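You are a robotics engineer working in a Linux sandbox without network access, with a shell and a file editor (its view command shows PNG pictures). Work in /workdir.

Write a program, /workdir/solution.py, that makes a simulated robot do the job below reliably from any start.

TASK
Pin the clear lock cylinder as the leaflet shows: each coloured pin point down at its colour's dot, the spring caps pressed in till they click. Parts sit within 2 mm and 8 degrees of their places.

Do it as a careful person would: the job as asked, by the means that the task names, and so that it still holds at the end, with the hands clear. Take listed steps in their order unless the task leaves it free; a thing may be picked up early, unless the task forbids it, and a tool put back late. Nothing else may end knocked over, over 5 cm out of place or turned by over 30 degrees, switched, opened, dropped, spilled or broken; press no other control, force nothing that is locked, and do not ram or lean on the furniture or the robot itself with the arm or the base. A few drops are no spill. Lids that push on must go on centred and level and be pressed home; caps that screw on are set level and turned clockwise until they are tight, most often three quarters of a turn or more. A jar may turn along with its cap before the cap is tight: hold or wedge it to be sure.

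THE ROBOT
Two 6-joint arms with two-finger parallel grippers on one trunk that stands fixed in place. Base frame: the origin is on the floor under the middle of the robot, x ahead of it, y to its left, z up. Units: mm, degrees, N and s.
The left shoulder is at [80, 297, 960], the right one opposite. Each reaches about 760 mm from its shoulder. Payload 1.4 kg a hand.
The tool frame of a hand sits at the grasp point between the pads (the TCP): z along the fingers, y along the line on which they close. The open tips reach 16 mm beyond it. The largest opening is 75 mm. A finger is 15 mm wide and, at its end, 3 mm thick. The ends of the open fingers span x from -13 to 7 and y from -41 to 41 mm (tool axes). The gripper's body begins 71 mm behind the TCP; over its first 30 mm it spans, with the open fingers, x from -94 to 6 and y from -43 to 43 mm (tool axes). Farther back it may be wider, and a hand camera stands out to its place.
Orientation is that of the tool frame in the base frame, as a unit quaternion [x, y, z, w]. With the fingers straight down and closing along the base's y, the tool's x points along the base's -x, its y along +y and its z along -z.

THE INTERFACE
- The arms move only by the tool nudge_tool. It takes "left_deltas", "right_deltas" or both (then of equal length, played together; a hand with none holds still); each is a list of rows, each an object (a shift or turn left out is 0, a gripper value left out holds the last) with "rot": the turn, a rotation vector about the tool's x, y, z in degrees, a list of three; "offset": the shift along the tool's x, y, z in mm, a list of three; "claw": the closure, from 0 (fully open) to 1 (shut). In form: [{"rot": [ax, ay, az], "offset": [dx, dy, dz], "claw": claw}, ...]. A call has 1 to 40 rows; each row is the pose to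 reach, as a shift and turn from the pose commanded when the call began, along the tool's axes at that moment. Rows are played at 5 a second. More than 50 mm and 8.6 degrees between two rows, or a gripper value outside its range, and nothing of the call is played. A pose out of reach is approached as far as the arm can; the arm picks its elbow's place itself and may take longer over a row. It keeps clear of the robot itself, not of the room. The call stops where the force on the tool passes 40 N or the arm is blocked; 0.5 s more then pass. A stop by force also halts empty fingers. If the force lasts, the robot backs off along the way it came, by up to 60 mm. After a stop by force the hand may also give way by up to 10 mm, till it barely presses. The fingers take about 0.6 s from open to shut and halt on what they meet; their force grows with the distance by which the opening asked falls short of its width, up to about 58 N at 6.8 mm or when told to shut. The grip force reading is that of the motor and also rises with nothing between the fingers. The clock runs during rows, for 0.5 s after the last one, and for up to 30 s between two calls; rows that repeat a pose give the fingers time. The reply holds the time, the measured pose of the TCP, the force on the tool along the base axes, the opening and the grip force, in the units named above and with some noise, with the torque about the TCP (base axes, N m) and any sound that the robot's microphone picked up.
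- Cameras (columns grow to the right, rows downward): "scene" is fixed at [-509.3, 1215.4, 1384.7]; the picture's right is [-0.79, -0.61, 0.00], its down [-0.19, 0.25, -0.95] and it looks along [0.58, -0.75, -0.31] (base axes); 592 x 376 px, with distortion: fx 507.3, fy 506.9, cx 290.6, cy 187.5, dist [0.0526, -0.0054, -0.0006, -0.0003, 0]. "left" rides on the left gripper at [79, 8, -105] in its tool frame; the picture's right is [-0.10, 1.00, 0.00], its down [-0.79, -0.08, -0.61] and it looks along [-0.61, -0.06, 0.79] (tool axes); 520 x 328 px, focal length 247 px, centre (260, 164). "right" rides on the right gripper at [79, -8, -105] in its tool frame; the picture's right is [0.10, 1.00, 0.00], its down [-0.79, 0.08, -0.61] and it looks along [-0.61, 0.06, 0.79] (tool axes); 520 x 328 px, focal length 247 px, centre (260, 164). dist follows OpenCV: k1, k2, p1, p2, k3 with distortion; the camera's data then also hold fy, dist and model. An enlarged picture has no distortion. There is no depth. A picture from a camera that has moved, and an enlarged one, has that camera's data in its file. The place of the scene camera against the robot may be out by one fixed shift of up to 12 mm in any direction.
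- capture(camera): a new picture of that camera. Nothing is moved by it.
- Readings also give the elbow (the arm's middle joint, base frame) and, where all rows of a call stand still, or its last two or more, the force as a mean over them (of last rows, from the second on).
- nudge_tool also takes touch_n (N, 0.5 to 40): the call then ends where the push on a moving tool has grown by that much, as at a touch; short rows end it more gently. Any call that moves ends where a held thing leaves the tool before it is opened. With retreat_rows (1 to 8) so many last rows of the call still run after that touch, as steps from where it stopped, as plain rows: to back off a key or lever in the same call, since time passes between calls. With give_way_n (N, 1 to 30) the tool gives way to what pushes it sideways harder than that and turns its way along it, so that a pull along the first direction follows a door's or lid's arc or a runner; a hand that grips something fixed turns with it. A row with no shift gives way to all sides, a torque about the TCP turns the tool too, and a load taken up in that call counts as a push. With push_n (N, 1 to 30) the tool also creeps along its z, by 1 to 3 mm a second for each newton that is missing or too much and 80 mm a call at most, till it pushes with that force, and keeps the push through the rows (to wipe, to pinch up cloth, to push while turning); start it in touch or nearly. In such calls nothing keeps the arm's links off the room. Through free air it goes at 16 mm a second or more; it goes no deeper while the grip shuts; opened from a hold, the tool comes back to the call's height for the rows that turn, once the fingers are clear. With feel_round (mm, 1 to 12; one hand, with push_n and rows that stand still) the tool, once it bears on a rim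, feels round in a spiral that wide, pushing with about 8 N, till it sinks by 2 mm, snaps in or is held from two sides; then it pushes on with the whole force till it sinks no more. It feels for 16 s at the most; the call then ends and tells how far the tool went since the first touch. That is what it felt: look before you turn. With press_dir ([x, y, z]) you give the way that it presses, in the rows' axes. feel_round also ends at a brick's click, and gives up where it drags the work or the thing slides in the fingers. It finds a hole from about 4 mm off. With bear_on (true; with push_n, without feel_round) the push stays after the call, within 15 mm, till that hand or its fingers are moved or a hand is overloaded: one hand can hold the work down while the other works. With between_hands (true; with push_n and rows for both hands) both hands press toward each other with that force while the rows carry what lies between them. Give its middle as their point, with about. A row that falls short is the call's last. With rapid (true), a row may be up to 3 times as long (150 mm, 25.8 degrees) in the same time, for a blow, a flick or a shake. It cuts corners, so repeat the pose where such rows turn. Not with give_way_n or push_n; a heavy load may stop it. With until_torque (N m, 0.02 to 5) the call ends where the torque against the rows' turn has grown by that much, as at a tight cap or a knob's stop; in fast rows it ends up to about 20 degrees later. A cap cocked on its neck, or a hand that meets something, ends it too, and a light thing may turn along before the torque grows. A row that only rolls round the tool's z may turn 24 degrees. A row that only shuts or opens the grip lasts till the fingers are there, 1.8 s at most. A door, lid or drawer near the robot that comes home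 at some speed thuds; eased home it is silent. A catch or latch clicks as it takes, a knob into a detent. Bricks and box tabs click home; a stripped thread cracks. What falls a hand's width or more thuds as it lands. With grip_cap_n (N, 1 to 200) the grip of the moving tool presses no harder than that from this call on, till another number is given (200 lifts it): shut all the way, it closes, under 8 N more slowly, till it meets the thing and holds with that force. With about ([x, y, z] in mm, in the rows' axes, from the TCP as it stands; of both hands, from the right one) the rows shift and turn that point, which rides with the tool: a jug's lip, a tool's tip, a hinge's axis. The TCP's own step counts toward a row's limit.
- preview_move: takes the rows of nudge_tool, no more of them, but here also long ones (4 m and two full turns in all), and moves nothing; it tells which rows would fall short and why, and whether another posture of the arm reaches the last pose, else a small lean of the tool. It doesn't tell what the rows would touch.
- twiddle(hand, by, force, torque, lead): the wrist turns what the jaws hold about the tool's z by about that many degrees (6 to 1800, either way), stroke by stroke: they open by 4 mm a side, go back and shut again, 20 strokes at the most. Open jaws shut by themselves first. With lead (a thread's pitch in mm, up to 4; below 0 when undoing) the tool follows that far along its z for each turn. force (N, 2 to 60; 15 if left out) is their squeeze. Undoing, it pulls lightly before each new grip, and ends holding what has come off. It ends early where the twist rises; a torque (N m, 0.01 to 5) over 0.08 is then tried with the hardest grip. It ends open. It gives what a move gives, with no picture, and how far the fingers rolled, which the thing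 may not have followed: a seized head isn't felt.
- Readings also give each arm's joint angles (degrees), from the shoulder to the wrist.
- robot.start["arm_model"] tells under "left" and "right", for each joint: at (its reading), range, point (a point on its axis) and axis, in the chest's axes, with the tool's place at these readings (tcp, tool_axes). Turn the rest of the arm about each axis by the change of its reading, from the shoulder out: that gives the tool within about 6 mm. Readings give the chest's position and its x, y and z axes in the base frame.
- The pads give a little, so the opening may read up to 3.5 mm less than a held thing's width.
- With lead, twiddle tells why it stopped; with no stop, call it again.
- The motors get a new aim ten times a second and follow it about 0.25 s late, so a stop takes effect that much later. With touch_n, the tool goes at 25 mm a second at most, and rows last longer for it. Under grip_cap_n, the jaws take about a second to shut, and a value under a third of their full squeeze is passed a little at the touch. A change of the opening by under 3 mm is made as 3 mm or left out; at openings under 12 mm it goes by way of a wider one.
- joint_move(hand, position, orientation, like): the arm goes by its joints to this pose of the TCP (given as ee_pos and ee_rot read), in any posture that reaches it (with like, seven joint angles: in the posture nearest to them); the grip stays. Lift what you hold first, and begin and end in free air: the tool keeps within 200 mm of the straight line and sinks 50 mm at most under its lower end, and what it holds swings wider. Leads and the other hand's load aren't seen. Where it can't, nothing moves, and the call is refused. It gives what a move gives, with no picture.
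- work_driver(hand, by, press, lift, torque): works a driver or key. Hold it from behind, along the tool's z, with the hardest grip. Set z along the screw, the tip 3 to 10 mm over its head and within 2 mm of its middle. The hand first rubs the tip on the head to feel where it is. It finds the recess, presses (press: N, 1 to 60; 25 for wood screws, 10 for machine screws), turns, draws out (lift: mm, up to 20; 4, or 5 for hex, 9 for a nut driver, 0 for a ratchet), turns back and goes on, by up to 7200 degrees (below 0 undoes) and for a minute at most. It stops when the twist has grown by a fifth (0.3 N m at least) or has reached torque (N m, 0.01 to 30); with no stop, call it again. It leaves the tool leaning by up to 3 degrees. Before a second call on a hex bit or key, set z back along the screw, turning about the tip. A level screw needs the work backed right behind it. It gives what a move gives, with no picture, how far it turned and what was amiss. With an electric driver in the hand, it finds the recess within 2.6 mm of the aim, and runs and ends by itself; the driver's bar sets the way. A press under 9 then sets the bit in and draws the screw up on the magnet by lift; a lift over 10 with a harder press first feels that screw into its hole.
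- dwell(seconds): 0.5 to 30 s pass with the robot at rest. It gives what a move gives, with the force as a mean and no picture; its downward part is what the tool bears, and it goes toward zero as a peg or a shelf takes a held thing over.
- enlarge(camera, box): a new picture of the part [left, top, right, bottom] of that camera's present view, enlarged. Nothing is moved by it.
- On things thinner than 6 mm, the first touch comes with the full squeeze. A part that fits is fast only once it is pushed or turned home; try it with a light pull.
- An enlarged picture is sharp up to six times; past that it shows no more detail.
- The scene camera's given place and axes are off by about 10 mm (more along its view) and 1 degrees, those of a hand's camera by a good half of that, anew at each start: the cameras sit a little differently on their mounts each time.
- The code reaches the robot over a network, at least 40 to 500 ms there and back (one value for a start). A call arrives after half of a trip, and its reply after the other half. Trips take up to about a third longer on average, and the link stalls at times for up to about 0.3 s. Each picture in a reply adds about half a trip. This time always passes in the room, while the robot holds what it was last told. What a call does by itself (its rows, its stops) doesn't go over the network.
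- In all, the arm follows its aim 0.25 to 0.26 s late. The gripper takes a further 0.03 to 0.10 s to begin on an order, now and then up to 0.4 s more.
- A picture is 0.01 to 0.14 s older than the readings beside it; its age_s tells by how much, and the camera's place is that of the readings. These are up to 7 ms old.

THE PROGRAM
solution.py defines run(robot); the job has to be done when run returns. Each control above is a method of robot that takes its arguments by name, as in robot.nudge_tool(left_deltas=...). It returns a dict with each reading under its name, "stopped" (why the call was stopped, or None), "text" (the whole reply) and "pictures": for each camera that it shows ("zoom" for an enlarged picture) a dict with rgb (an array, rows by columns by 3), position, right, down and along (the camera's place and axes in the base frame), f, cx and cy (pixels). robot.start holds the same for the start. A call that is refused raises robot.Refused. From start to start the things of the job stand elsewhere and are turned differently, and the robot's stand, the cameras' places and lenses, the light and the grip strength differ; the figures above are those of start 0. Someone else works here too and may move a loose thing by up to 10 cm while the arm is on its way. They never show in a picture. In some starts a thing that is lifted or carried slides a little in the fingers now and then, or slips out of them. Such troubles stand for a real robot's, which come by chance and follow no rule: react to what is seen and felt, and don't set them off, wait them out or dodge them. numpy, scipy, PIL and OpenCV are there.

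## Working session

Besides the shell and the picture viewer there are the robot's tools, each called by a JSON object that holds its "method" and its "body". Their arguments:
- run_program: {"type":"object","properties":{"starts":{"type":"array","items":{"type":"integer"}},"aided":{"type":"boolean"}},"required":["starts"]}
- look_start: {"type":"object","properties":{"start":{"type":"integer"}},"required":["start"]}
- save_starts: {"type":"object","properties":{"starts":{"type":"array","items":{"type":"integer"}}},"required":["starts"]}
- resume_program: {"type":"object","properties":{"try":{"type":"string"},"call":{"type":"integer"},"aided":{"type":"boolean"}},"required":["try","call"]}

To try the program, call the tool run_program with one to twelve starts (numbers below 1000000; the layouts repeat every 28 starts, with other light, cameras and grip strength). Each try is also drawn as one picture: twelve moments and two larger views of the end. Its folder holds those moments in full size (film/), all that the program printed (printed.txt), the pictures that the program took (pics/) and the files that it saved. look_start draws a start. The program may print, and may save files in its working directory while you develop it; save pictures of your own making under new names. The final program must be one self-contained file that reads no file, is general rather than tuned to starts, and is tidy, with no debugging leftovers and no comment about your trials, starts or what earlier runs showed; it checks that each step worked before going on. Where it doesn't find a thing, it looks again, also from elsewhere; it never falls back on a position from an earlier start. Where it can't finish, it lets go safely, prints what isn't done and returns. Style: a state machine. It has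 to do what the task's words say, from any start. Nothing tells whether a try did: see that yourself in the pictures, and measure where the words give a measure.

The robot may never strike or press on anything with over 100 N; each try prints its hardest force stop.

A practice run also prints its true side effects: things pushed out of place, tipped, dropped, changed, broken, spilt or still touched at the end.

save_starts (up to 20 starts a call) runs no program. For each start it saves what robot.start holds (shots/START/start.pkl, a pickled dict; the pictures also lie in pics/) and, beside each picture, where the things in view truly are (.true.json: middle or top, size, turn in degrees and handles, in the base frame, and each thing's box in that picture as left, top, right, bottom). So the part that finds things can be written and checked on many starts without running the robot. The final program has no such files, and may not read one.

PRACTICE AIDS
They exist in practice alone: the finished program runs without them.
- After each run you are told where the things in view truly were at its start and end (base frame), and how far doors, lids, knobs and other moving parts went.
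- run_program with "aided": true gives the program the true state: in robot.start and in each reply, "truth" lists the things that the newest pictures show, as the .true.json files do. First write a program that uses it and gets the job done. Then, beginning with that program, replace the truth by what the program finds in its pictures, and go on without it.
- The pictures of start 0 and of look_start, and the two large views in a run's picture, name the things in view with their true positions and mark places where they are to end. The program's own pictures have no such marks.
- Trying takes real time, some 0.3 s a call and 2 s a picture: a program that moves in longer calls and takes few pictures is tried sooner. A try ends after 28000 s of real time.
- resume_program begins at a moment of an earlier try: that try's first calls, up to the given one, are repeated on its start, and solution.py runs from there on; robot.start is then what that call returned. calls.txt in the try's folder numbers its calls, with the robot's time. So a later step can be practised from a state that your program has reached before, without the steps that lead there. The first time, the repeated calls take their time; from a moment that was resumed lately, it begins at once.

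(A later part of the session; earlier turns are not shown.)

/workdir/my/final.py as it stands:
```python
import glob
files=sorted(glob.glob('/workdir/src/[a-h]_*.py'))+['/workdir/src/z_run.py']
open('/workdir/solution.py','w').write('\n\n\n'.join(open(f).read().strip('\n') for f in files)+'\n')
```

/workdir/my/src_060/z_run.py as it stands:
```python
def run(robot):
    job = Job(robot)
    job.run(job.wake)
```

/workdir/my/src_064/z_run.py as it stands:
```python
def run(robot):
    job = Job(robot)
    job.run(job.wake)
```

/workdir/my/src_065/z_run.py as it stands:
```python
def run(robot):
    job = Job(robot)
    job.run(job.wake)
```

```bash
cd /workdir; grep "==\|ROLL\|  fit\|Setback\|Not done\|STOP" runs/068_start3046/out.txt | cut -c1-150 | head -90
```

```text
#200 == straighten t=0
#208 == straighten t=403
#219 == straighten t=423
#229 == straighten t=442
#241 == straighten t=463
#252 == straighten t=483
#263 == straighten t=504
#275 == check_seat t=525
#278   fit 0.65 (0.27 21) core(-4.6,19.9,58.4 [ 0.  11.9 -0. ]) d [  0.2 -11.8  -0.4] [  0.    0.  -11.9]
#278 ROLL inf
#278 == push_home t=530
#283 == check_seat t=545
#286   fit 0.48 (0.48 21) core(-4.9,31.6,58.6 [0.  4.8 0.1]) d [ 0.1  0.2 -0.2] [ 0.   0.1 -4.8]
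#286 ROLL 169.99
#286 == straighten t=548
#296 == check_seat t=573
#299   fit 0.65 (0.45 21) core(-5.1,31.2,59.1 [ 0.1 29.8  0.2]) d [-0.1 -0.3  0.3] [  0.1   0.1 -29.8]
#299 ROLL 147.0
#299 == straighten t=578
#311 == check_seat t=604
#314   fit 0.44 (0.44 21) core(-4.9,31.4,58.6 [0.  0.6 0.1]) d [ 0.2  0.2 -0.2] [ 0.   0.1 -0.6]
#314 ROLL 118.25
#314 == straighten t=609
#324 == check_seat t=632
#327   fit 0.39 (0.39 21) core(-5.0,31.3,58.6 [0.  0.1 0.1]) d [ 0.2 -0.2 -0.2] [ 0.   0.  -0.1]
#327 ROLL 94.7
#327 == straighten t=637
#337 == check_seat t=660
#340   fit 0.43 (0.43 21) core(-4.9,31.1,58.4 [ 0.  -1.9  0.2]) d [ 0.2 -0.3 -0.4] [0.  0.  1.9]
#340 ROLL 67.94
#340 == straighten t=665
#349 == check_seat t=687
#352   fit 0.44 (0.44 21) core(-4.9,31.0,58.3 [ 0.  -3.2  0.1]) d [ 0.1 -0.2 -0.5] [0.  0.  3.2]
#352 ROLL 44.82
#352 == straighten t=692
#363 == check_seat t=716
#366   fit 0.8 (0.43 21) core(-4.8,31.5,58.3 [  0.1 -20.1   0.2]) d [ 0.3  0.5 -0.5] [ 0.   0.  20.1]
#366 ROLL 20.06
#366 == straighten t=722
#375 == check_seat t=743
#378   fit 0.77 (0.77 1) core(-4.8,31.1,58.4 [0.  0.3 0.1]) d [ 0.1 -0.5 -0.4] [ 0.   0.1 -0.3]
#378 ROLL -0.25
#378 == choose t=748
#378 == approach t=748
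#386   fit 0.73 (0.73 1) key(82.6,-181.3,44.6 [-0.2 -0.7 -0.2]) d [ 0.4  0.4 -0.4] [-0.6 -0.3  0.5]
#386 == grasp t=757
#390 == carry t=767
#394   fit 0.73 (0.73 1) key(14.9,60.4,39.0 [ -10.8 -145.1  -39.9]) d [ 0.9 -1.   3.4] [-0.8 -0.2 -0.4]
#394 == slide_in t=769
#407 == push_home t=797
#412 == check_seat t=810
#415   fit 0.49 (0.49 21) core(-5.0,31.5,58.4 [0.1 0.3 0.1]) d [ 0.   0.2 -0.4] [ 0.1  0.  -0.3]
#415   fit 0.66 (0.66 1) key(-5.4,-0.7,58.0 [ 0.1 -0.3  0. ]) d [-0.4  0.6 -0.8] [ 0.1 -0.1  0.3]
#415 ROLL 0.25
#415 == finish t=814
Not done: chamber 1 lacks its key pin; chamber 2 lacks its key pin; chamber 3 lacks its key pin; chamber 4 lacks its key pin; chamber 5 lacks its key 
```

```bash
cd /workdir; python3 my/final.py; python3 -m py_compile solution.py; cp solution.py my/final_069.py; rm -rf my/src_069; cp -r src my/src_069; wc solution.py; awk 'length>120' solution.py | wc -l; diff my/final_065.py solution.py; python3 - <<'E'
import ast,re,collections
s=open('/workdir/solution.py').read();t=ast.parse(s)
W=collections.Counter(re.findall(r'\w+',s))
print('unused:',[n.name for n in ast.walk(t) if isinstance(n,(ast.FunctionDef,ast.ClassDef)) and W[n.name]<2],[n.id for n in ast.walk(t) if isinstance(n,ast.Name) and isinstance(n.ctx,ast.Store) and W[n.id]<2])
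print(re.findall(r'open\(|pickle|truth|print\(.*',s))
E
df -h /workdir | tail -1
```

```text
  2794  16969 134859 solution.py
0
78a79,85
> def spin(degrees):
>     return pose(turn(degrees * EZ))
> 
> 
> SPINS = np.array([spin(degrees) for degrees in range(0, 360, 10)])
> 
> 
1216a1224,1228
>     @property
>     def roll(self):
>         """How far a lying part is turned about its axis from upright."""
>         return heading(self.frame[2, 1::-1])
> 
1256c1268
<         def spun(spin):
---
>         def spun(start):
1258c1270
<                 return stepped(x) @ pose(turn(self.small * (spin + x[5]) * EZ))
---
>                 return stepped(x) @ spin(self.small * (start + x[5]))
1605,1606c1617,1618
<         frames, _ = self.best_keys(rows, self.coarse, frames, [pose(turn(spin * EX) @ turn(flip * EZ))
<                                                                for spin in range(0, 360, 2) for flip in (0, 180)])
---
>         frames, _ = self.best_keys(rows, self.coarse, frames, [pose(turn(way * EX)) @ spin(flip)
>                                                                for way in range(0, 360, 2) for flip in (0, 180)])
1628c1640
<             [inv(ON_EDGE) @ pose(turn(yaw * EZ)) @ ON_EDGE for yaw in range(0, 360, 3)])
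---
>             [inv(ON_EDGE) @ spin(yaw) @ ON_EDGE for yaw in range(0, 360, 3)])
1638c1650
<         rolls = np.array([pose(turn(roll * EZ)) for roll in range(-100, 101, 2)])
---
>         rolls = np.array([spin(roll) for roll in range(-100, 101, 2)])
1725a1738,1744
> def rolled(core, views):
>     """Fits the core again, turned about its axis if the views clearly show its keyway and mark elsewhere."""
>     fits = [Part('core', frame).fit(views, np.diag([.3, .3, .3, .05, .05, 4])**2) for frame in core.frame @ SPINS]
>     best, usual = max(fits, key=lambda fit: fit[1]), fits[0][1]
>     return best if best[1] > usual + .05 else (core, usual)
> 
> 
1879,1881d1897
< SPINS = np.array([pose(turn([0, 0, a])) for a in range(0, 360, 10)])
< 
< 
1958c1974
<     return np.array([Part.at(kind, *place).frame @ pose(turn(roll * EZ))
---
>     return np.array([Part.at(kind, *place).frame @ spin(roll)
2184a2201
>         self.roll = np.inf                          # how far the keyway was last seen from upright
2196a2214,2217
>     def berth(self):
>         """A margin round the core while it is loose, as it rolls at a touch."""
>         return [(part.middle, part.axis, 85, 40) for part in self.loose if part.kind == 'core']
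> 
2366,2368c2387,2388
<                 source = site_of(part)
<                 plans = [best_plan(self.arms, 'cap', source, hole_site(hole), self.rods(part), EASY + 8)
<                          for hole in holes]
---
>                 source, rods = site_of(part), self.rods(part) + self.berth()
>                 plans = [best_plan(self.arms, 'cap', source, hole_site(hole), rods, EASY + 8) for hole in holes]
2474c2494,2495
<             stand = site.release(arm, self.plan.grip._replace(frame=inv(arm.held.frame)), self.rods())
---
>             grip = self.plan.grip._replace(frame=inv(arm.held.frame))
>             stand = site.release(arm, grip, self.rods() + self.berth())
2568c2589
<         """Looks how far core and key are in."""
---
>         """Looks how far core and key are in, and whether the keyway stands upright."""
2578a2600,2601
>             if kind == 'core':
>                 found, share = rolled(found, views)
2584c2607,2613
<         if all(abs(part.tip[1] - SEATED[part.kind][1]) < .9 + .3 * self.tries for part in self.seated.values()):
---
>         if any(abs(part.tip[1] - SEATED[part.kind][1]) > .9 + .3 * self.tries for part in self.seated.values()):
>             if self.tries > 3:
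>                 self.pending = self.push_home
>                 raise Trouble(f'the {kind} does not go home')
>             return self.push_home
>         before, self.roll = self.roll, last.roll
>         if abs(self.roll) < 4:
2586,2589c2615,2639
<         if self.tries > 3:
<             self.pending = self.push_home
<             raise Trouble(f'the {kind} does not go home')
<         return self.push_home
---
>         if abs(self.roll) > abs(before) - 2:
>             self.pending = self.straighten
>             raise Trouble(f'the {kind} sits askew')
>         return self.straighten
> 
>     def straighten(self):
>         """Takes the seated core by its collar and turns it upright, or a stroke toward that."""
>         self.pending = self.check_seat
>         core, upright = (Part('core', seat_of('core') @ spin(roll)) for roll in (np.clip(self.roll, -25, 25), 0))
>         others = rods_of(part for part in self.parts() if part.kind != 'core')
>         plan = best_plan(self.arms, 'core', site_of(core), site_of(upright), others, HOPELESS)
>         if plan is None:
>             raise Trouble('no hand can turn the core')
>         arm, self.gap = plan.arm, plan.pick.gap
>         self.go(arm, arm.solve(backed(plan.pick.tool, 45)), self.gap)
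>         self.watch(arm)
>         arm.glide(backed(plan.pick.tool, 30), 6)
>         arm.trim(backed(plan.pick.tool, 30), 9 * EZ, (1.5, 1.5, 4), 3, 3)
>         arm.glide(plan.pick.tool, 6)
>         arm.trim(plan.pick.tool, 9 * EZ, (1, 1, 1), 2, 3)
>         arm.grip(0)
>         if abs(arm.gap - plan.grip.width) < 5:
>             arm.glide(upright.frame @ inv(core.frame) @ arm.tool(), 6)
>         self.let_go(backed(arm.tool(), 45))
>         return self.check_seat
unused: [] []
["print('Not done: ' + '; '.join(left) if left else 'The cylinder is pinned.')", "print('Setback:', trouble)"]
/dev/vda        252G   22G   60G  27% /
```

{"method": "run_program", "body": {"starts": [3048,3049,3050,3051,3052,3053,3054,3055,3056,3057,3058,3059]}}

```text
start 3048: the program ran to its end; ended at 3526 s after 1755 calls; force stops 0; side effects: cyl cap1 on the floor; picture: runs/069_start3048/film.png
truly, at the start (base frame, mm): cylinder core middle [515.0, -329.0, 777.0], turned 10.0 degrees; giant key middle [632.0, -231.0, 780.0], turned -90.0 degrees; green key pin middle [436.0, 117.0, 763.0], turned -54.0 degrees; driver pin middle [580.0, 266.0, 761.0], turned -22.0 degrees; purple key pin middle [488.0, 113.0, 768.0], turned -32.0 degrees; driver pin middle [575.0, 190.0, 761.0], turned -90.0 degrees; orange key pin middle [526.0, 318.0, 754.0], turned 168.0 degrees; driver pin middle [549.0, 133.0, 761.0], turned 74.0 degrees; red key pin middle [460.0, 301.0, 750.0], turned -87.0 degrees; driver pin middle [647.0, 302.0, 746.0], turned -5.0 degrees; yellow key pin middle [416.0, 170.0, 762.0], turned 73.0 degrees; driver pin middle [662.0, 193.0, 761.0], turned -84.0 degrees; blue key pin middle [516.0, 178.0, 766.0], turned 39.0 degrees; driver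 pin middle [599.0, 100.0, 761.0], turned 174.0 degrees; spring cap middle [428.0, 68.0, 771.0], turned -90.0 degrees; spring cap middle [378.0, 47.0, 753.0], turned 149.0 degrees
truly, at the end (base frame, mm): cylinder core middle [545.0, -18.0, 798.0], turned -90.0 degrees; giant key middle [545.0, -50.0, 793.0], turned -90.0 degrees; green key pin middle [544.0, 36.0, 810.0], turned -52.0 degrees; driver pin middle [545.0, -1.0, 833.0], turned -41.0 degrees; purple key pin middle [545.0, 17.0, 806.0], turned -46.0 degrees; driver pin middle [545.0, 17.0, 833.0], turned -109.0 degrees; orange key pin middle [545.0, 0.0, 809.0], turned 127.0 degrees; driver pin middle [545.0, 36.0, 833.0], turned 65.0 degrees; red key pin middle [545.0, -18.0, 813.0], turned -112.0 degrees; driver pin middle [545.0, -55.0, 833.0], turned -105.0 degrees; yellow key pin middle [545.0, -37.0, 812.0], turned 95.0 degrees; driver pin middle [545.0, -36.0, 833.0], turned -111.0 degrees; blue key pin middle [545.0, -55.0, 807.0], turned 19.0 degrees; driver pin middle [545.0, -18.0, 833.0], turned 167.0 degrees; spring cap middle [545.0, 35.0, 863.0], turned -91.0 degrees; spring cap middle [545.0, -19.0, 863.0], turned -100.0 degrees
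Setback: no cap is found within reach
Setback: no cap is found within reach
Setback: no cap is found within reach
Setback: the cap is not where it was seen
Setback: no cap is found within reach
Setback: no cap is found within reach
Setback: no cap is found within reach
Setback: no cap is found within reach
Setback: no cap is found within reach
Setback: no cap is found within reach
Setback: the cap is not where it was seen
Setback: no cap is found within reach
Not done: chamber 2 lacks its spring cap

start 3049: the program ran to its end; ended at 1298 s after 637 calls; force stops 0; side effects: none; picture: runs/069_start3049/film.png
truly, at the start (base frame, mm): cylinder core middle [425.0, -285.0, 775.0], turned 150.0 degrees; giant key middle [632.0, -181.0, 780.0], turned -90.0 degrees; green key pin middle [436.0, 160.0, 763.0], turned 133.0 degrees; purple key pin middle [490.0, 185.0, 768.0], turned -90.0 degrees; driver pin middle [610.0, 211.0, 761.0], turned -146.0 degrees; orange key pin middle [534.0, 323.0, 765.0], turned 109.0 degrees; driver pin middle [578.0, 164.0, 761.0], turned -90.0 degrees; red key pin middle [458.0, 354.0, 750.0], turned 83.0 degrees; driver pin middle [681.0, 317.0, 761.0], turned -105.0 degrees; yellow key pin middle [432.0, 240.0, 762.0], turned -90.0 degrees; driver pin middle [633.0, 240.0, 761.0], turned -90.0 degrees; blue key pin middle [514.0, 240.0, 766.0], turned -90.0 degrees; driver pin middle [656.0, 182.0, 761.0], turned -71.0 degrees; spring cap middle [428.0, 118.0, 771.0], turned -90.0 degrees; spring cap middle [403.0, 84.0, 758.0], turned 66.0 degrees; spring cap middle [428.0, 34.0, 771.0], turned -90.0 degrees
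truly, at the end (base frame, mm): cylinder core middle [545.0, 32.0, 798.0], turned -90.0 degrees; giant key middle [545.0, 0.0, 793.0], turned -90.0 degrees; driver pin middle [544.0, 86.0, 833.0], turned 2.0 degrees; purple key pin middle [545.0, 68.0, 806.0], turned -101.0 degrees; driver pin middle [545.0, 68.0, 833.0], turned -164.0 degrees; orange key pin middle [545.0, 49.0, 809.0], turned 76.0 degrees; driver pin middle [545.0, 50.0, 833.0], turned -101.0 degrees; red key pin middle [545.0, 32.0, 813.0], turned 5.0 degrees; driver pin middle [544.0, 32.0, 833.0], turned -135.0 degrees; yellow key pin middle [544.0, 13.0, 812.0], turned -109.0 degrees; driver pin middle [545.0, 14.0, 833.0], turned -112.0 degrees; blue key pin middle [544.0, -4.0, 807.0], turned -105.0 degrees; driver pin middle [545.0, -4.0, 833.0], turned -84.0 degrees; spring cap middle [545.0, 67.0, 863.0], turned -110.0 degrees; spring cap middle [545.0, 85.0, 863.0], turned 127.0 degrees; spring cap middle [545.0, 49.0, 863.0], turned -40.0 degrees
Setback: the fingers missed the cap
The cylinder is pinned.

start 3050: the program ran to its end; ended at 1404 s after 715 calls; force stops 0; side effects: none; picture: runs/069_start3050/film.png
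truly, at the start (base frame, mm): cylinder core middle [567.0, -384.0, 777.0], turned -96.0 degrees; giant key middle [632.0, -331.0, 780.0], turned -90.0 degrees; green key pin middle [398.0, 1.0, 763.0], turned 130.0 degrees; driver pin middle [607.0, 177.0, 761.0], turned 70.0 degrees; purple key pin middle [530.0, 19.0, 768.0], turned 99.0 degrees; driver pin middle [575.0, 90.0, 761.0], turned -90.0 degrees; orange key pin middle [491.0, 218.0, 754.0], turned -37.0 degrees; driver pin middle [575.0, 35.0, 761.0], turned -90.0 degrees; red key pin middle [454.0, 184.0, 760.0], turned 152.0 degrees; driver pin middle [633.0, 145.0, 761.0], turned -90.0 degrees; yellow key pin middle [398.0, 116.0, 762.0], turned 29.0 degrees; driver pin middle [660.0, 73.0, 761.0], turned -151.0 degrees; blue key pin middle [493.0, 54.0, 766.0], turned -105.0 degrees; driver pin middle [633.0, 35.0, 761.0], turned -90.0 degrees; spring cap middle [404.0, -35.0, 758.0], turned 4.0 degrees; spring cap middle [360.0, -90.0, 747.0], turned -21.0 degrees
truly, at the end (base frame, mm): cylinder core middle [545.0, -118.0, 798.0], turned -90.0 degrees; giant key middle [545.0, -150.0, 793.0], turned -90.0 degrees; driver pin middle [545.0, -155.0, 833.0], turned 165.0 degrees; driver pin middle [545.0, -83.0, 833.0], turned -105.0 degrees; orange key pin middle [545.0, -101.0, 809.0], turned -99.0 degrees; driver pin middle [544.0, -100.0, 833.0], turned -76.0 degrees; red key pin middle [544.0, -118.0, 813.0], turned 122.0 degrees; yellow key pin middle [544.0, -137.0, 812.0], turned 2.0 degrees; driver pin middle [545.0, -118.0, 833.0], turned -169.0 degrees; driver pin middle [545.0, -137.0, 833.0], turned -109.0 degrees; spring cap middle [545.0, -101.0, 863.0], turned 129.0 degrees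; spring cap middle [545.0, -83.0, 863.0], turned 72.0 degrees; spring cap middle [545.0, -119.0, 863.0], turned -89.0 degrees; spring cap middle [545.0, -137.0, 863.0], turned -88.0 degrees; spring cap middle [545.0, -155.0, 863.0], turned 170.0 degrees; spring cap middle [545.0, -65.0, 863.0], turned -101.0 degrees
Setback: the driver is not where it was seen
Setback: the driver is not where it was seen
The cylinder is pinned.

start 3051: the program ran to its end; ended at 1080 s after 675 calls; force stops 0; side effects: none; picture: runs/069_start3051/film.png
truly, at the start (base frame, mm): cylinder core middle [473.0, -246.0, 775.0], turned -170.0 degrees; giant key middle [682.0, -231.0, 780.0], turned -90.0 degrees; green key pin middle [504.0, 136.0, 763.0], turned -126.0 degrees; driver pin middle [656.0, 344.0, 750.0], turned -86.0 degrees; purple key pin middle [546.0, 170.0, 762.0], turned 53.0 degrees; driver pin middle [651.0, 172.0, 761.0], turned -108.0 degrees; orange key pin middle [548.0, 272.0, 765.0], turned -130.0 degrees; driver pin middle [596.0, 135.0, 761.0], turned 50.0 degrees; red key pin middle [482.0, 245.0, 760.0], turned -90.0 degrees; driver pin middle [694.0, 289.0, 761.0], turned -162.0 degrees; yellow key pin middle [441.0, 221.0, 762.0], turned -133.0 degrees; driver pin middle [719.0, 190.0, 761.0], turned -65.0 degrees; blue key pin middle [560.0, 201.0, 766.0], turned -41.0 degrees; driver pin middle [677.0, 117.0, 761.0], turned -171.0 degrees; spring cap middle [451.0, 63.0, 758.0], turned 30.0 degrees; spring cap middle [478.0, 26.0, 771.0], turned -90.0 degrees
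truly, at the end (base frame, mm): cylinder core middle [595.0, -18.0, 798.0], turned -90.0 degrees; giant key middle [595.0, -50.0, 793.0], turned -90.0 degrees; driver pin middle [595.0, 35.0, 833.0], turned -115.0 degrees; purple key pin middle [595.0, 18.0, 806.0], turned -44.0 degrees; driver pin middle [595.0, -37.0, 833.0], turned -139.0 degrees; orange key pin middle [595.0, 0.0, 809.0], turned -160.0 degrees; driver pin middle [595.0, 17.0, 833.0], turned 51.0 degrees; red key pin middle [595.0, -18.0, 813.0], turned -127.0 degrees; driver pin middle [595.0, 0.0, 833.0], turned 163.0 degrees; yellow key pin middle [595.0, -36.0, 812.0], turned -161.0 degrees; driver pin middle [594.0, -54.0, 833.0], turned -101.0 degrees; blue key pin middle [595.0, -54.0, 807.0], turned -78.0 degrees; driver pin middle [595.0, -18.0, 833.0], turned 180.0 degrees; spring cap middle [595.0, 36.0, 863.0], turned 112.0 degrees; spring cap middle [595.0, 18.0, 863.0], turned -88.0 degrees; spring cap middle [595.0, -18.0, 863.0], turned -96.0 degrees
Setback: the driver is not where it was seen
The cylinder is pinned.

start 3052: the program ran to its end; ended at 1115 s after 643 calls; force stops 0; side effects: none; picture: runs/069_start3052/film.png
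truly, at the start (base frame, mm): cylinder core middle [419.0, -459.0, 767.0], turned 166.0 degrees; giant key middle [582.0, -181.0, 780.0], turned -90.0 degrees; green key pin middle [389.0, 156.0, 763.0], turned 73.0 degrees; driver pin middle [551.0, 348.0, 750.0], turned 129.0 degrees; purple key pin middle [440.0, 185.0, 768.0], turned -90.0 degrees; driver pin middle [525.0, 240.0, 761.0], turned -90.0 degrees; orange key pin middle [486.0, 314.0, 765.0], turned 48.0 degrees; driver pin middle [516.0, 203.0, 761.0], turned 134.0 degrees; red key pin middle [423.0, 363.0, 746.0], turned 176.0 degrees; driver pin middle [623.0, 298.0, 761.0], turned -145.0 degrees; yellow key pin middle [344.0, 273.0, 762.0], turned 66.0 degrees; driver pin middle [583.0, 240.0, 761.0], turned -90.0 degrees; blue key pin middle [440.0, 240.0, 766.0], turned -90.0 degrees; driver pin middle [583.0, 155.0, 761.0], turned -33.0 degrees; spring cap middle [378.0, 118.0, 771.0], turned -90.0 degrees; spring cap middle [378.0, 76.0, 771.0], turned -90.0 degrees
truly, at the end (base frame, mm): cylinder core middle [495.0, 32.0, 798.0], turned -90.0 degrees; giant key middle [494.0, 0.0, 793.0], turned -90.0 degrees; green key pin middle [495.0, 85.0, 810.0], turned 73.0 degrees; driver pin middle [494.0, 86.0, 833.0], turned 104.0 degrees; purple key pin middle [494.0, 68.0, 806.0], turned -105.0 degrees; driver pin middle [495.0, 50.0, 833.0], turned -95.0 degrees; orange key pin middle [494.0, 50.0, 809.0], turned 16.0 degrees; driver pin middle [495.0, 14.0, 833.0], turned 108.0 degrees; red key pin middle [495.0, 32.0, 813.0], turned -16.0 degrees; driver pin middle [495.0, 31.0, 833.0], turned -164.0 degrees; yellow key pin middle [495.0, 14.0, 812.0], turned 43.0 degrees; driver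 pin middle [494.0, -4.0, 833.0], turned -113.0 degrees; blue key pin middle [494.0, -4.0, 807.0], turned -121.0 degrees; driver pin middle [494.0, 67.0, 833.0], turned -49.0 degrees; spring cap middle [495.0, 86.0, 863.0], turned -31.0 degrees; spring cap middle [495.0, 68.0, 863.0], turned -75.0 degrees
The cylinder is pinned.

start 3053: the program ran to its end; ended at 1968 s after 1053 calls; force stops 0; side effects: none; picture: runs/069_start3053/film.png
truly, at the start (base frame, mm): cylinder core middle [579.0, -310.0, 777.0], turned 21.0 degrees; giant key middle [682.0, -231.0, 780.0], turned -90.0 degrees; green key pin middle [455.0, 113.0, 763.0], turned -65.0 degrees; driver pin middle [621.0, 301.0, 746.0], turned -6.0 degrees; purple key pin middle [540.0, 135.0, 768.0], turned -90.0 degrees; driver pin middle [650.0, 210.0, 761.0], turned 1.0 degrees; orange key pin middle [500.0, 287.0, 765.0], turned -112.0 degrees; driver pin middle [562.0, 95.0, 761.0], turned 44.0 degrees; red key pin middle [482.0, 245.0, 760.0], turned -90.0 degrees; driver pin middle [674.0, 305.0, 746.0], turned -179.0 degrees; yellow key pin middle [461.0, 204.0, 762.0], turned 48.0 degrees; driver pin middle [683.0, 190.0, 761.0], turned -90.0 degrees; blue key pin middle [540.0, 190.0, 766.0], turned -90.0 degrees; driver pin middle [691.0, 103.0, 761.0], turned 25.0 degrees; spring cap middle [478.0, 68.0, 771.0], turned -90.0 degrees; spring cap middle [396.0, 57.0, 747.0], turned -19.0 degrees
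truly, at the end (base frame, mm): cylinder core middle [594.0, -18.0, 798.0], turned -90.0 degrees; giant key middle [594.0, -50.0, 793.0], turned -90.0 degrees; green key pin middle [593.0, 36.0, 810.0], turned -66.0 degrees; driver pin middle [595.0, -36.0, 833.0], turned -49.0 degrees; purple key pin middle [594.0, 18.0, 806.0], turned -109.0 degrees; driver pin middle [594.0, 36.0, 833.0], turned -15.0 degrees; orange key pin middle [595.0, 0.0, 809.0], turned -133.0 degrees; driver pin middle [595.0, 0.0, 833.0], turned 49.0 degrees; red key pin middle [594.0, -18.0, 813.0], turned -106.0 degrees; driver pin middle [594.0, -55.0, 833.0], turned 84.0 degrees; yellow key pin middle [594.0, -37.0, 812.0], turned 15.0 degrees; driver pin middle [594.0, 18.0, 833.0], turned -109.0 degrees; blue key pin middle [594.0, -54.0, 807.0], turned -104.0 degrees; driver pin middle [594.0, -18.0, 833.0], turned 16.0 degrees; spring cap middle [594.0, 18.0, 863.0], turned -101.0 degrees; spring cap middle [594.0, 36.0, 863.0], turned 104.0 degrees
Setback: the driver is not where it was seen
Setback: the driver is not where it was seen
Setback: no driver is found within reach
Setback: the driver is not where it was seen
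Setback: the driver is not where it was seen
The cylinder is pinned.

start 3054: the program ran to its end; ended at 1198 s after 681 calls; force stops 0; side effects: none; picture: runs/069_start3054/film.png
truly, at the start (base frame, mm): cylinder core middle [423.0, -226.0, 775.0], turned 179.0 degrees; giant key middle [632.0, -131.0, 780.0], turned -90.0 degrees; green key pin middle [424.0, 204.0, 763.0], turned 0.0 degrees; driver pin middle [547.0, 328.0, 761.0], turned -47.0 degrees; purple key pin middle [481.0, 195.0, 768.0], turned -156.0 degrees; driver pin middle [543.0, 260.0, 761.0], turned 58.0 degrees; orange key pin middle [451.0, 422.0, 754.0], turned -92.0 degrees; driver pin middle [540.0, 216.0, 761.0], turned -22.0 degrees; red key pin middle [432.0, 345.0, 760.0], turned -90.0 degrees; driver pin middle [603.0, 342.0, 761.0], turned -42.0 degrees; yellow key pin middle [432.0, 290.0, 762.0], turned -90.0 degrees; driver pin middle [676.0, 271.0, 761.0], turned -107.0 degrees; blue key pin middle [516.0, 305.0, 766.0], turned 178.0 degrees; driver pin middle [592.0, 214.0, 761.0], turned 38.0 degrees; spring cap middle [376.0, 160.0, 747.0], turned 173.0 degrees; spring cap middle [428.0, 126.0, 771.0], turned -90.0 degrees
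truly, at the end (base frame, mm): cylinder core middle [545.0, 82.0, 798.0], turned -90.0 degrees; giant key middle [544.0, 50.0, 793.0], turned -90.0 degrees; driver pin middle [545.0, 82.0, 833.0], turned -76.0 degrees; purple key pin middle [545.0, 117.0, 806.0], turned -165.0 degrees; driver pin middle [544.0, 118.0, 833.0], turned 38.0 degrees; orange key pin middle [545.0, 99.0, 809.0], turned -132.0 degrees; driver pin middle [545.0, 46.0, 833.0], turned -43.0 degrees; red key pin middle [545.0, 82.0, 813.0], turned -122.0 degrees; driver pin middle [545.0, 99.0, 833.0], turned -79.0 degrees; yellow key pin middle [545.0, 63.0, 812.0], turned -131.0 degrees; driver pin middle [545.0, 135.0, 833.0], turned -134.0 degrees; blue key pin middle [545.0, 46.0, 807.0], turned 141.0 degrees; driver pin middle [544.0, 63.0, 833.0], turned 17.0 degrees; spring cap middle [545.0, 135.0, 863.0], turned 154.0 degrees; spring cap middle [545.0, 117.0, 863.0], turned -75.0 degrees; spring cap middle [545.0, 99.0, 863.0], turned -79.0 degrees
Setback: the left hand cannot reach
Setback: the driver is not where it was seen
The cylinder is pinned.

start 3055: the program ran to its end; ended at 1297 s after 670 calls; force stops 0; side effects: none; picture: runs/069_start3055/film.png
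truly, at the start (base frame, mm): cylinder core middle [492.0, -418.0, 778.0], turned -159.0 degrees; giant key middle [632.0, -331.0, 780.0], turned -90.0 degrees; green key pin middle [402.0, 41.0, 763.0], turned -79.0 degrees; driver pin middle [526.0, 216.0, 750.0], turned -104.0 degrees; purple key pin middle [490.0, 35.0, 768.0], turned -90.0 degrees; driver pin middle [547.0, 75.0, 761.0], turned -132.0 degrees; orange key pin middle [458.0, 229.0, 754.0], turned -33.0 degrees; driver pin middle [525.0, 41.0, 761.0], turned 82.0 degrees; red key pin middle [429.0, 202.0, 746.0], turned 5.0 degrees; driver pin middle [659.0, 170.0, 761.0], turned 16.0 degrees; yellow key pin middle [417.0, 109.0, 762.0], turned 20.0 degrees; driver pin middle [658.0, 68.0, 761.0], turned -44.0 degrees; blue key pin middle [490.0, 90.0, 766.0], turned -90.0 degrees; driver pin middle [602.0, 5.0, 761.0], turned -140.0 degrees; spring cap middle [403.0, -16.0, 758.0], turned -88.0 degrees; spring cap middle [428.0, -74.0, 771.0], turned -90.0 degrees
truly, at the end (base frame, mm): cylinder core middle [545.0, -118.0, 798.0], turned -90.0 degrees; giant key middle [544.0, -150.0, 793.0], turned -90.0 degrees; green key pin middle [545.0, -65.0, 810.0], turned -128.0 degrees; driver pin middle [545.0, -65.0, 833.0], turned -126.0 degrees; purple key pin middle [545.0, -83.0, 806.0], turned -108.0 degrees; driver pin middle [545.0, -82.0, 833.0], turned -150.0 degrees; orange key pin middle [544.0, -100.0, 809.0], turned -85.0 degrees; driver pin middle [545.0, -100.0, 833.0], turned 65.0 degrees; red key pin middle [544.0, -119.0, 813.0], turned -81.0 degrees; driver pin middle [545.0, -154.0, 833.0], turned -3.0 degrees; yellow key pin middle [545.0, -137.0, 812.0], turned -12.0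 degrees; driver pin middle [544.0, -136.0, 833.0], turned -60.0 degrees; blue key pin middle [545.0, -154.0, 807.0], turned -107.0 degrees; driver pin middle [545.0, -118.0, 833.0], turned -152.0 degrees; spring cap middle [545.0, -101.0, 863.0], turned 166.0 degrees; spring cap middle [545.0, -83.0, 863.0], turned -104.0 degrees
Setback: the cap lies otherwise than was thought
The cylinder is pinned.

start 3056: the program ran to its end; ended at 3762 s after 1853 calls; force stops 0; side effects: cyl cap4 on the floor; picture: runs/069_start3056/film.png
truly, at the start (base frame, mm): cylinder core middle [461.0, -386.0, 777.0], turned 73.0 degrees; giant key middle [582.0, -331.0, 780.0], turned -90.0 degrees; green key pin middle [375.0, -1.0, 763.0], turned -20.0 degrees; driver pin middle [559.0, 158.0, 761.0], turned 39.0 degrees; purple key pin middle [440.0, 35.0, 768.0], turned -90.0 degrees; driver pin middle [493.0, 100.0, 757.0], turned 71.0 degrees; orange key pin middle [464.0, 203.0, 754.0], turned -29.0 degrees; driver pin middle [501.0, 53.0, 761.0], turned -6.0 degrees; red key pin middle [379.0, 198.0, 750.0], turned -28.0 degrees; driver pin middle [619.0, 228.0, 750.0], turned -28.0 degrees; yellow key pin middle [346.0, 120.0, 762.0], turned -136.0 degrees; driver pin middle [583.0, 90.0, 761.0], turned -90.0 degrees; blue key pin middle [440.0, 90.0, 766.0], turned -90.0 degrees; driver pin middle [612.0, 13.0, 761.0], turned 117.0 degrees; spring cap middle [378.0, -32.0, 771.0], turned -90.0 degrees; spring cap middle [348.0, -73.0, 758.0], turned 107.0 degrees
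truly, at the end (base frame, mm): cylinder core middle [494.0, -118.0, 798.0], turned -90.0 degrees; giant key middle [494.0, -150.0, 793.0], turned -90.0 degrees; spring cap middle [495.0, -82.0, 863.0], turned -173.0 degrees; spring cap middle [495.0, -65.0, 864.0], turned 137.0 degrees; spring cap middle [495.0, -118.0, 863.0], turned -118.0 degrees; spring cap middle [495.0, -136.0, 863.0], turned 162.0 degrees; spring cap middle [495.0, -154.0, 863.0], turned -170.0 degrees
Setback: the fingers missed the cap
Setback: the cap slipped out of the fingers
Setback: the cap lies otherwise than was thought
Setback: no cap is found within reach
Setback: the cap is not where it was seen
Setback: no cap is found within reach
Setback: no cap is found within reach
Setback: no cap is found within reach
Setback: no cap is found within reach
Setback: no cap is found within reach
Setback: no cap is found within reach
Setback: the cap is not where it was seen
Setback: the cap is not where it was seen
Setback: no cap is found within reach
Setback: no cap is found within reach
Not done: chamber 3 lacks its spring cap

start 3057: the program ran to its end; ended at 1311 s after 722 calls; force stops 0; side effects: none; picture: runs/069_start3057/film.png
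truly, at the start (base frame, mm): cylinder core middle [481.0, -245.0, 777.0], turned 125.0 degrees; giant key middle [582.0, -181.0, 780.0], turned -90.0 degrees; green key pin middle [343.0, 168.0, 763.0], turned -138.0 degrees; driver pin middle [479.0, 350.0, 746.0], turned -180.0 degrees; purple key pin middle [464.0, 172.0, 768.0], turned 34.0 degrees; driver pin middle [487.0, 254.0, 761.0], turned 81.0 degrees; orange key pin middle [440.0, 295.0, 765.0], turned -90.0 degrees; driver pin middle [529.0, 162.0, 761.0], turned -46.0 degrees; red key pin middle [382.0, 295.0, 760.0], turned -90.0 degrees; driver pin middle [633.0, 284.0, 761.0], turned 2.0 degrees; yellow key pin middle [332.0, 202.0, 751.0], turned 97.0 degrees; driver pin middle [546.0, 201.0, 761.0], turned -80.0 degrees; blue key pin middle [444.0, 221.0, 766.0], turned -65.0 degrees; driver pin middle [583.0, 185.0, 761.0], turned -90.0 degrees; spring cap middle [399.0, 148.0, 758.0], turned 87.0 degrees; spring cap middle [378.0, 76.0, 771.0], turned -90.0 degrees
truly, at the end (base frame, mm): cylinder core middle [494.0, 31.0, 798.0], turned -90.0 degrees; giant key middle [494.0, -1.0, 793.0], turned -91.0 degrees; green key pin middle [494.0, 85.0, 810.0], turned -137.0 degrees; driver pin middle [494.0, -5.0, 833.0], turned 102.0 degrees; purple key pin middle [495.0, 67.0, 806.0], turned 9.0 degrees; driver pin middle [494.0, 85.0, 833.0], turned 56.0 degrees; orange key pin middle [495.0, 49.0, 809.0], turned -119.0 degrees; driver pin middle [495.0, 49.0, 833.0], turned -45.0 degrees; red key pin middle [495.0, 32.0, 813.0], turned -119.0 degrees; driver pin middle [495.0, 68.0, 833.0], turned -22.0 degrees; yellow key pin middle [495.0, 13.0, 812.0], turned 76.0 degrees; driver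 pin middle [494.0, 13.0, 833.0], turned -98.0 degrees; blue key pin middle [494.0, -5.0, 807.0], turned -76.0 degrees; driver pin middle [495.0, 31.0, 833.0], turned -108.0 degrees; spring cap middle [494.0, 49.0, 863.0], turned 138.0 degrees; spring cap middle [494.0, 67.0, 863.0], turned -48.0 degrees
Setback: the key slipped out of the fingers
The cylinder is pinned.

start 3058: the program ran to its end; ended at 1274 s after 681 calls; force stops 0; side effects: none; picture: runs/069_start3058/film.png
truly, at the start (base frame, mm): cylinder core middle [495.0, -340.0, 777.0], turned -109.0 degrees; giant key middle [582.0, -281.0, 780.0], turned -90.0 degrees; green key pin middle [410.0, 91.0, 763.0], turned -63.0 degrees; driver pin middle [524.0, 232.0, 761.0], turned 159.0 degrees; purple key pin middle [440.0, 85.0, 768.0], turned -90.0 degrees; driver pin middle [515.0, 108.0, 759.0], turned 5.0 degrees; orange key pin middle [482.0, 271.0, 754.0], turned -58.0 degrees; driver pin middle [508.0, 60.0, 761.0], turned -2.0 degrees; red key pin middle [399.0, 283.0, 750.0], turned 159.0 degrees; driver pin middle [557.0, 199.0, 761.0], turned 112.0 degrees; yellow key pin middle [332.0, 180.0, 751.0], turned -77.0 degrees; driver pin middle [561.0, 110.0, 761.0], turned 132.0 degrees; blue key pin middle [474.0, 133.0, 766.0], turned -1.0 degrees; driver pin middle [568.0, 58.0, 761.0], turned 42.0 degrees; spring cap middle [304.0, 5.0, 747.0], turned -3.0 degrees; spring cap middle [378.0, -24.0, 771.0], turned -90.0 degrees
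truly, at the end (base frame, mm): cylinder core middle [495.0, -68.0, 798.0], turned -90.0 degrees; giant key middle [494.0, -100.0, 793.0], turned -90.0 degrees; driver pin middle [495.0, -105.0, 833.0], turned -144.0 degrees; orange key pin middle [495.0, -51.0, 809.0], turned -97.0 degrees; driver pin middle [495.0, -86.0, 833.0], turned -18.0 degrees; red key pin middle [495.0, -68.0, 813.0], turned 120.0 degrees; driver pin middle [495.0, -33.0, 833.0], turned 57.0 degrees; yellow key pin middle [495.0, -86.0, 812.0], turned -103.0 degrees; driver pin middle [495.0, -69.0, 833.0], turned 98.0 degrees; blue key pin middle [495.0, -104.0, 807.0], turned -36.0 degrees; driver pin middle [495.0, -51.0, 833.0], turned 32.0 degrees; spring cap middle [495.0, -14.0, 863.0], turned 74.0 degrees; spring cap middle [495.0, -50.0, 863.0], turned -133.0 degrees; spring cap middle [495.0, -32.0, 863.0], turned 70.0 degrees; spring cap middle [495.0, -104.0, 863.0], turned 162.0 degrees; spring cap middle [495.0, -86.0, 863.0], turned -88.0 degrees
Setback: the core is not where it was seen
Setback: the left hand cannot reach
Setback: the driver lies otherwise than was thought
The cylinder is pinned.

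start 3059: the program ran to its end; ended at 1352 s after 686 calls; force stops 0; side effects: none; picture: runs/069_start3059/film.png
truly, at the start (base frame, mm): cylinder core middle [484.0, -411.0, 775.0], turned -92.0 degrees; giant key middle [582.0, -331.0, 780.0], turned -90.0 degrees; green key pin middle [360.0, 44.0, 763.0], turned -87.0 degrees; driver pin middle [532.0, 166.0, 761.0], turned 107.0 degrees; purple key pin middle [492.0, 38.0, 768.0], turned 37.0 degrees; driver pin middle [530.0, 71.0, 761.0], turned -130.0 degrees; orange key pin middle [469.0, 159.0, 765.0], turned 53.0 degrees; driver pin middle [525.0, 35.0, 761.0], turned -90.0 degrees; red key pin middle [425.0, 216.0, 750.0], turned 111.0 degrees; driver pin middle [599.0, 241.0, 750.0], turned 62.0 degrees; yellow key pin middle [382.0, 90.0, 762.0], turned -90.0 degrees; driver pin middle [606.0, 110.0, 761.0], turned -55.0 degrees; blue key pin middle [498.0, 80.0, 766.0], turned 137.0 degrees; driver pin middle [562.0, 51.0, 761.0], turned 83.0 degrees; spring cap middle [368.0, 1.0, 758.0], turned 4.0 degrees; spring cap middle [355.0, -81.0, 758.0], turned 8.0 degrees
truly, at the end (base frame, mm): cylinder core middle [495.0, -118.0, 798.0], turned -90.0 degrees; giant key middle [494.0, -150.0, 793.0], turned -90.0 degrees; green key pin middle [494.0, -64.0, 810.0], turned -107.0 degrees; driver pin middle [495.0, -82.0, 833.0], turned 95.0 degrees; driver pin middle [495.0, -155.0, 833.0], turned -147.0 degrees; orange key pin middle [494.0, -100.0, 809.0], turned 37.0 degrees; driver pin middle [494.0, -136.0, 833.0], turned -103.0 degrees; red key pin middle [495.0, -118.0, 813.0], turned 74.0 degrees; driver pin middle [495.0, -65.0, 833.0], turned 33.0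 degrees; yellow key pin middle [495.0, -137.0, 812.0], turned -102.0 degrees; driver pin middle [494.0, -119.0, 833.0], turned -97.0 degrees; blue key pin middle [495.0, -154.0, 807.0], turned 115.0 degrees; driver pin middle [494.0, -100.0, 833.0], turned 71.0 degrees; spring cap middle [495.0, -65.0, 863.0], turned -53.0 degrees; spring cap middle [495.0, -83.0, 863.0], turned 101.0 degrees; spring cap middle [495.0, -119.0, 863.0], turned -105.0 degrees
Setback: the cap cannot be put in place as it is held
Setback: the cap is not where it was seen
The cylinder is pinned.
```

```bash
cd /workdir; cmp solution.py my/final_069.py && echo same; ls runs/069_start3048 runs/069_start3048/film; ls runs/069_start3048/pics | wc -l; head -c 1500 runs/069_start3048/calls.txt; cat my/sheet.py
```

```text
same
runs/069_start3048:
calls.txt
film
film.png
pics
printed.txt
solution.py

runs/069_start3048/film:
00_0s.png
01_58s.png
02_145s.png
03_289s.png
04_452s.png
05_902s.png
06_1120s.png
07_1530s.png
08_1920s.png
09_2364s.png
10_3262s.png
11_3526s.png
2072
1 0.9 s joint_move
2 2.0 s joint_move
3 5.8 s nudge_tool
4 10.3 s nudge_tool
5 14.8 s nudge_tool
6 15.2 s capture
7 18.2 s nudge_tool
8 18.6 s capture
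9 21.6 s nudge_tool
10 21.9 s capture
11 24.6 s nudge_tool
12 24.9 s capture
13 29.0 s nudge_tool
14 29.4 s capture
15 33.1 s nudge_tool
16 33.5 s capture
17 36.9 s nudge_tool
18 37.3 s capture
19 43.0 s nudge_tool
20 43.4 s capture
21 45.1 s nudge_tool
22 45.5 s enlarge
23 47.1 s nudge_tool
24 47.6 s enlarge
25 52.8 s nudge_tool
26 57.7 s nudge_tool
27 58.1 s capture
28 61.1 s nudge_tool
29 61.5 s capture
30 65.0 s nudge_tool
31 65.4 s capture
32 69.9 s nudge_tool
33 70.2 s capture
34 72.3 s dwell
35 72.6 s capture
36 76.6 s nudge_tool
37 77.0 s capture
38 80.3 s nudge_tool
39 80.7 s capture
40 83.6 s nudge_tool
41 84.0 s capture
42 86.9 s nudge_tool
43 87.2 s capture
44 89.1 s nudge_tool
45 89.5 s enlarge
46 91.2 s nudge_tool
47 91.5 s enlarge
48 97.4 s nudge_tool
49 101.5 s nudge_tool
50 101.8 s enlarge
51 102.3 s enlarge
52 102.8 s enlarge
53 103.4 s enlarge
54 109.7 s nudge_tool
55 110.1 s enlarge
56 110.6 s enlarge
57 111.2 s enlarge
58 111.7 s enlarge
59 114.5 s nudge_tool
60 114.8 s enlarge
61 115.4 s enlarge
62 116.0 s enlarge
63 116.5 s enlarge
64 119.2 s nudge_tool
65 119.6 s enlarge
66 120.2 s enlarge
67 120.7 s enlarge
68 121.2 s enlarge
69 129.0 s nudge_tool
70 136.1 s nudge_tool
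71 136.4 s enlarge
72 137.0 s enlarge
73 137.5 s enlarge
74 138.0 s enlarge
75 140.8 s nudge_tool
76 141.2 s enlarge
77 141.7 s enlarge
import sys, cv2, numpy as np, glob
run, out = sys.argv[1], sys.argv[2]
names = sys.argv[3:]
ims=[]
for n in names:
    f=glob.glob(f'{run}/pics/{n}_*.png')[0]
    im=cv2.imread(f)
    s=min(480/im.shape[1], 330/im.shape[0])
    im=cv2.resize(im,None,fx=s,fy=s,interpolation=cv2.INTER_AREA)
    c=np.zeros((330,480,3),np.uint8); c[:im.shape[0],:im.shape[1]]=im
    cv2.putText(c,f.split('/')[-1],(4,18),0,.6,(0,255,255),2)
    ims.append(c)
while len(ims)%3: ims.append(np.zeros((330,480,3),np.uint8))
cv2.imwrite(out,np.vstack([np.hstack(ims[i:i+3]) for i in range(0,len(ims),3)]))
```

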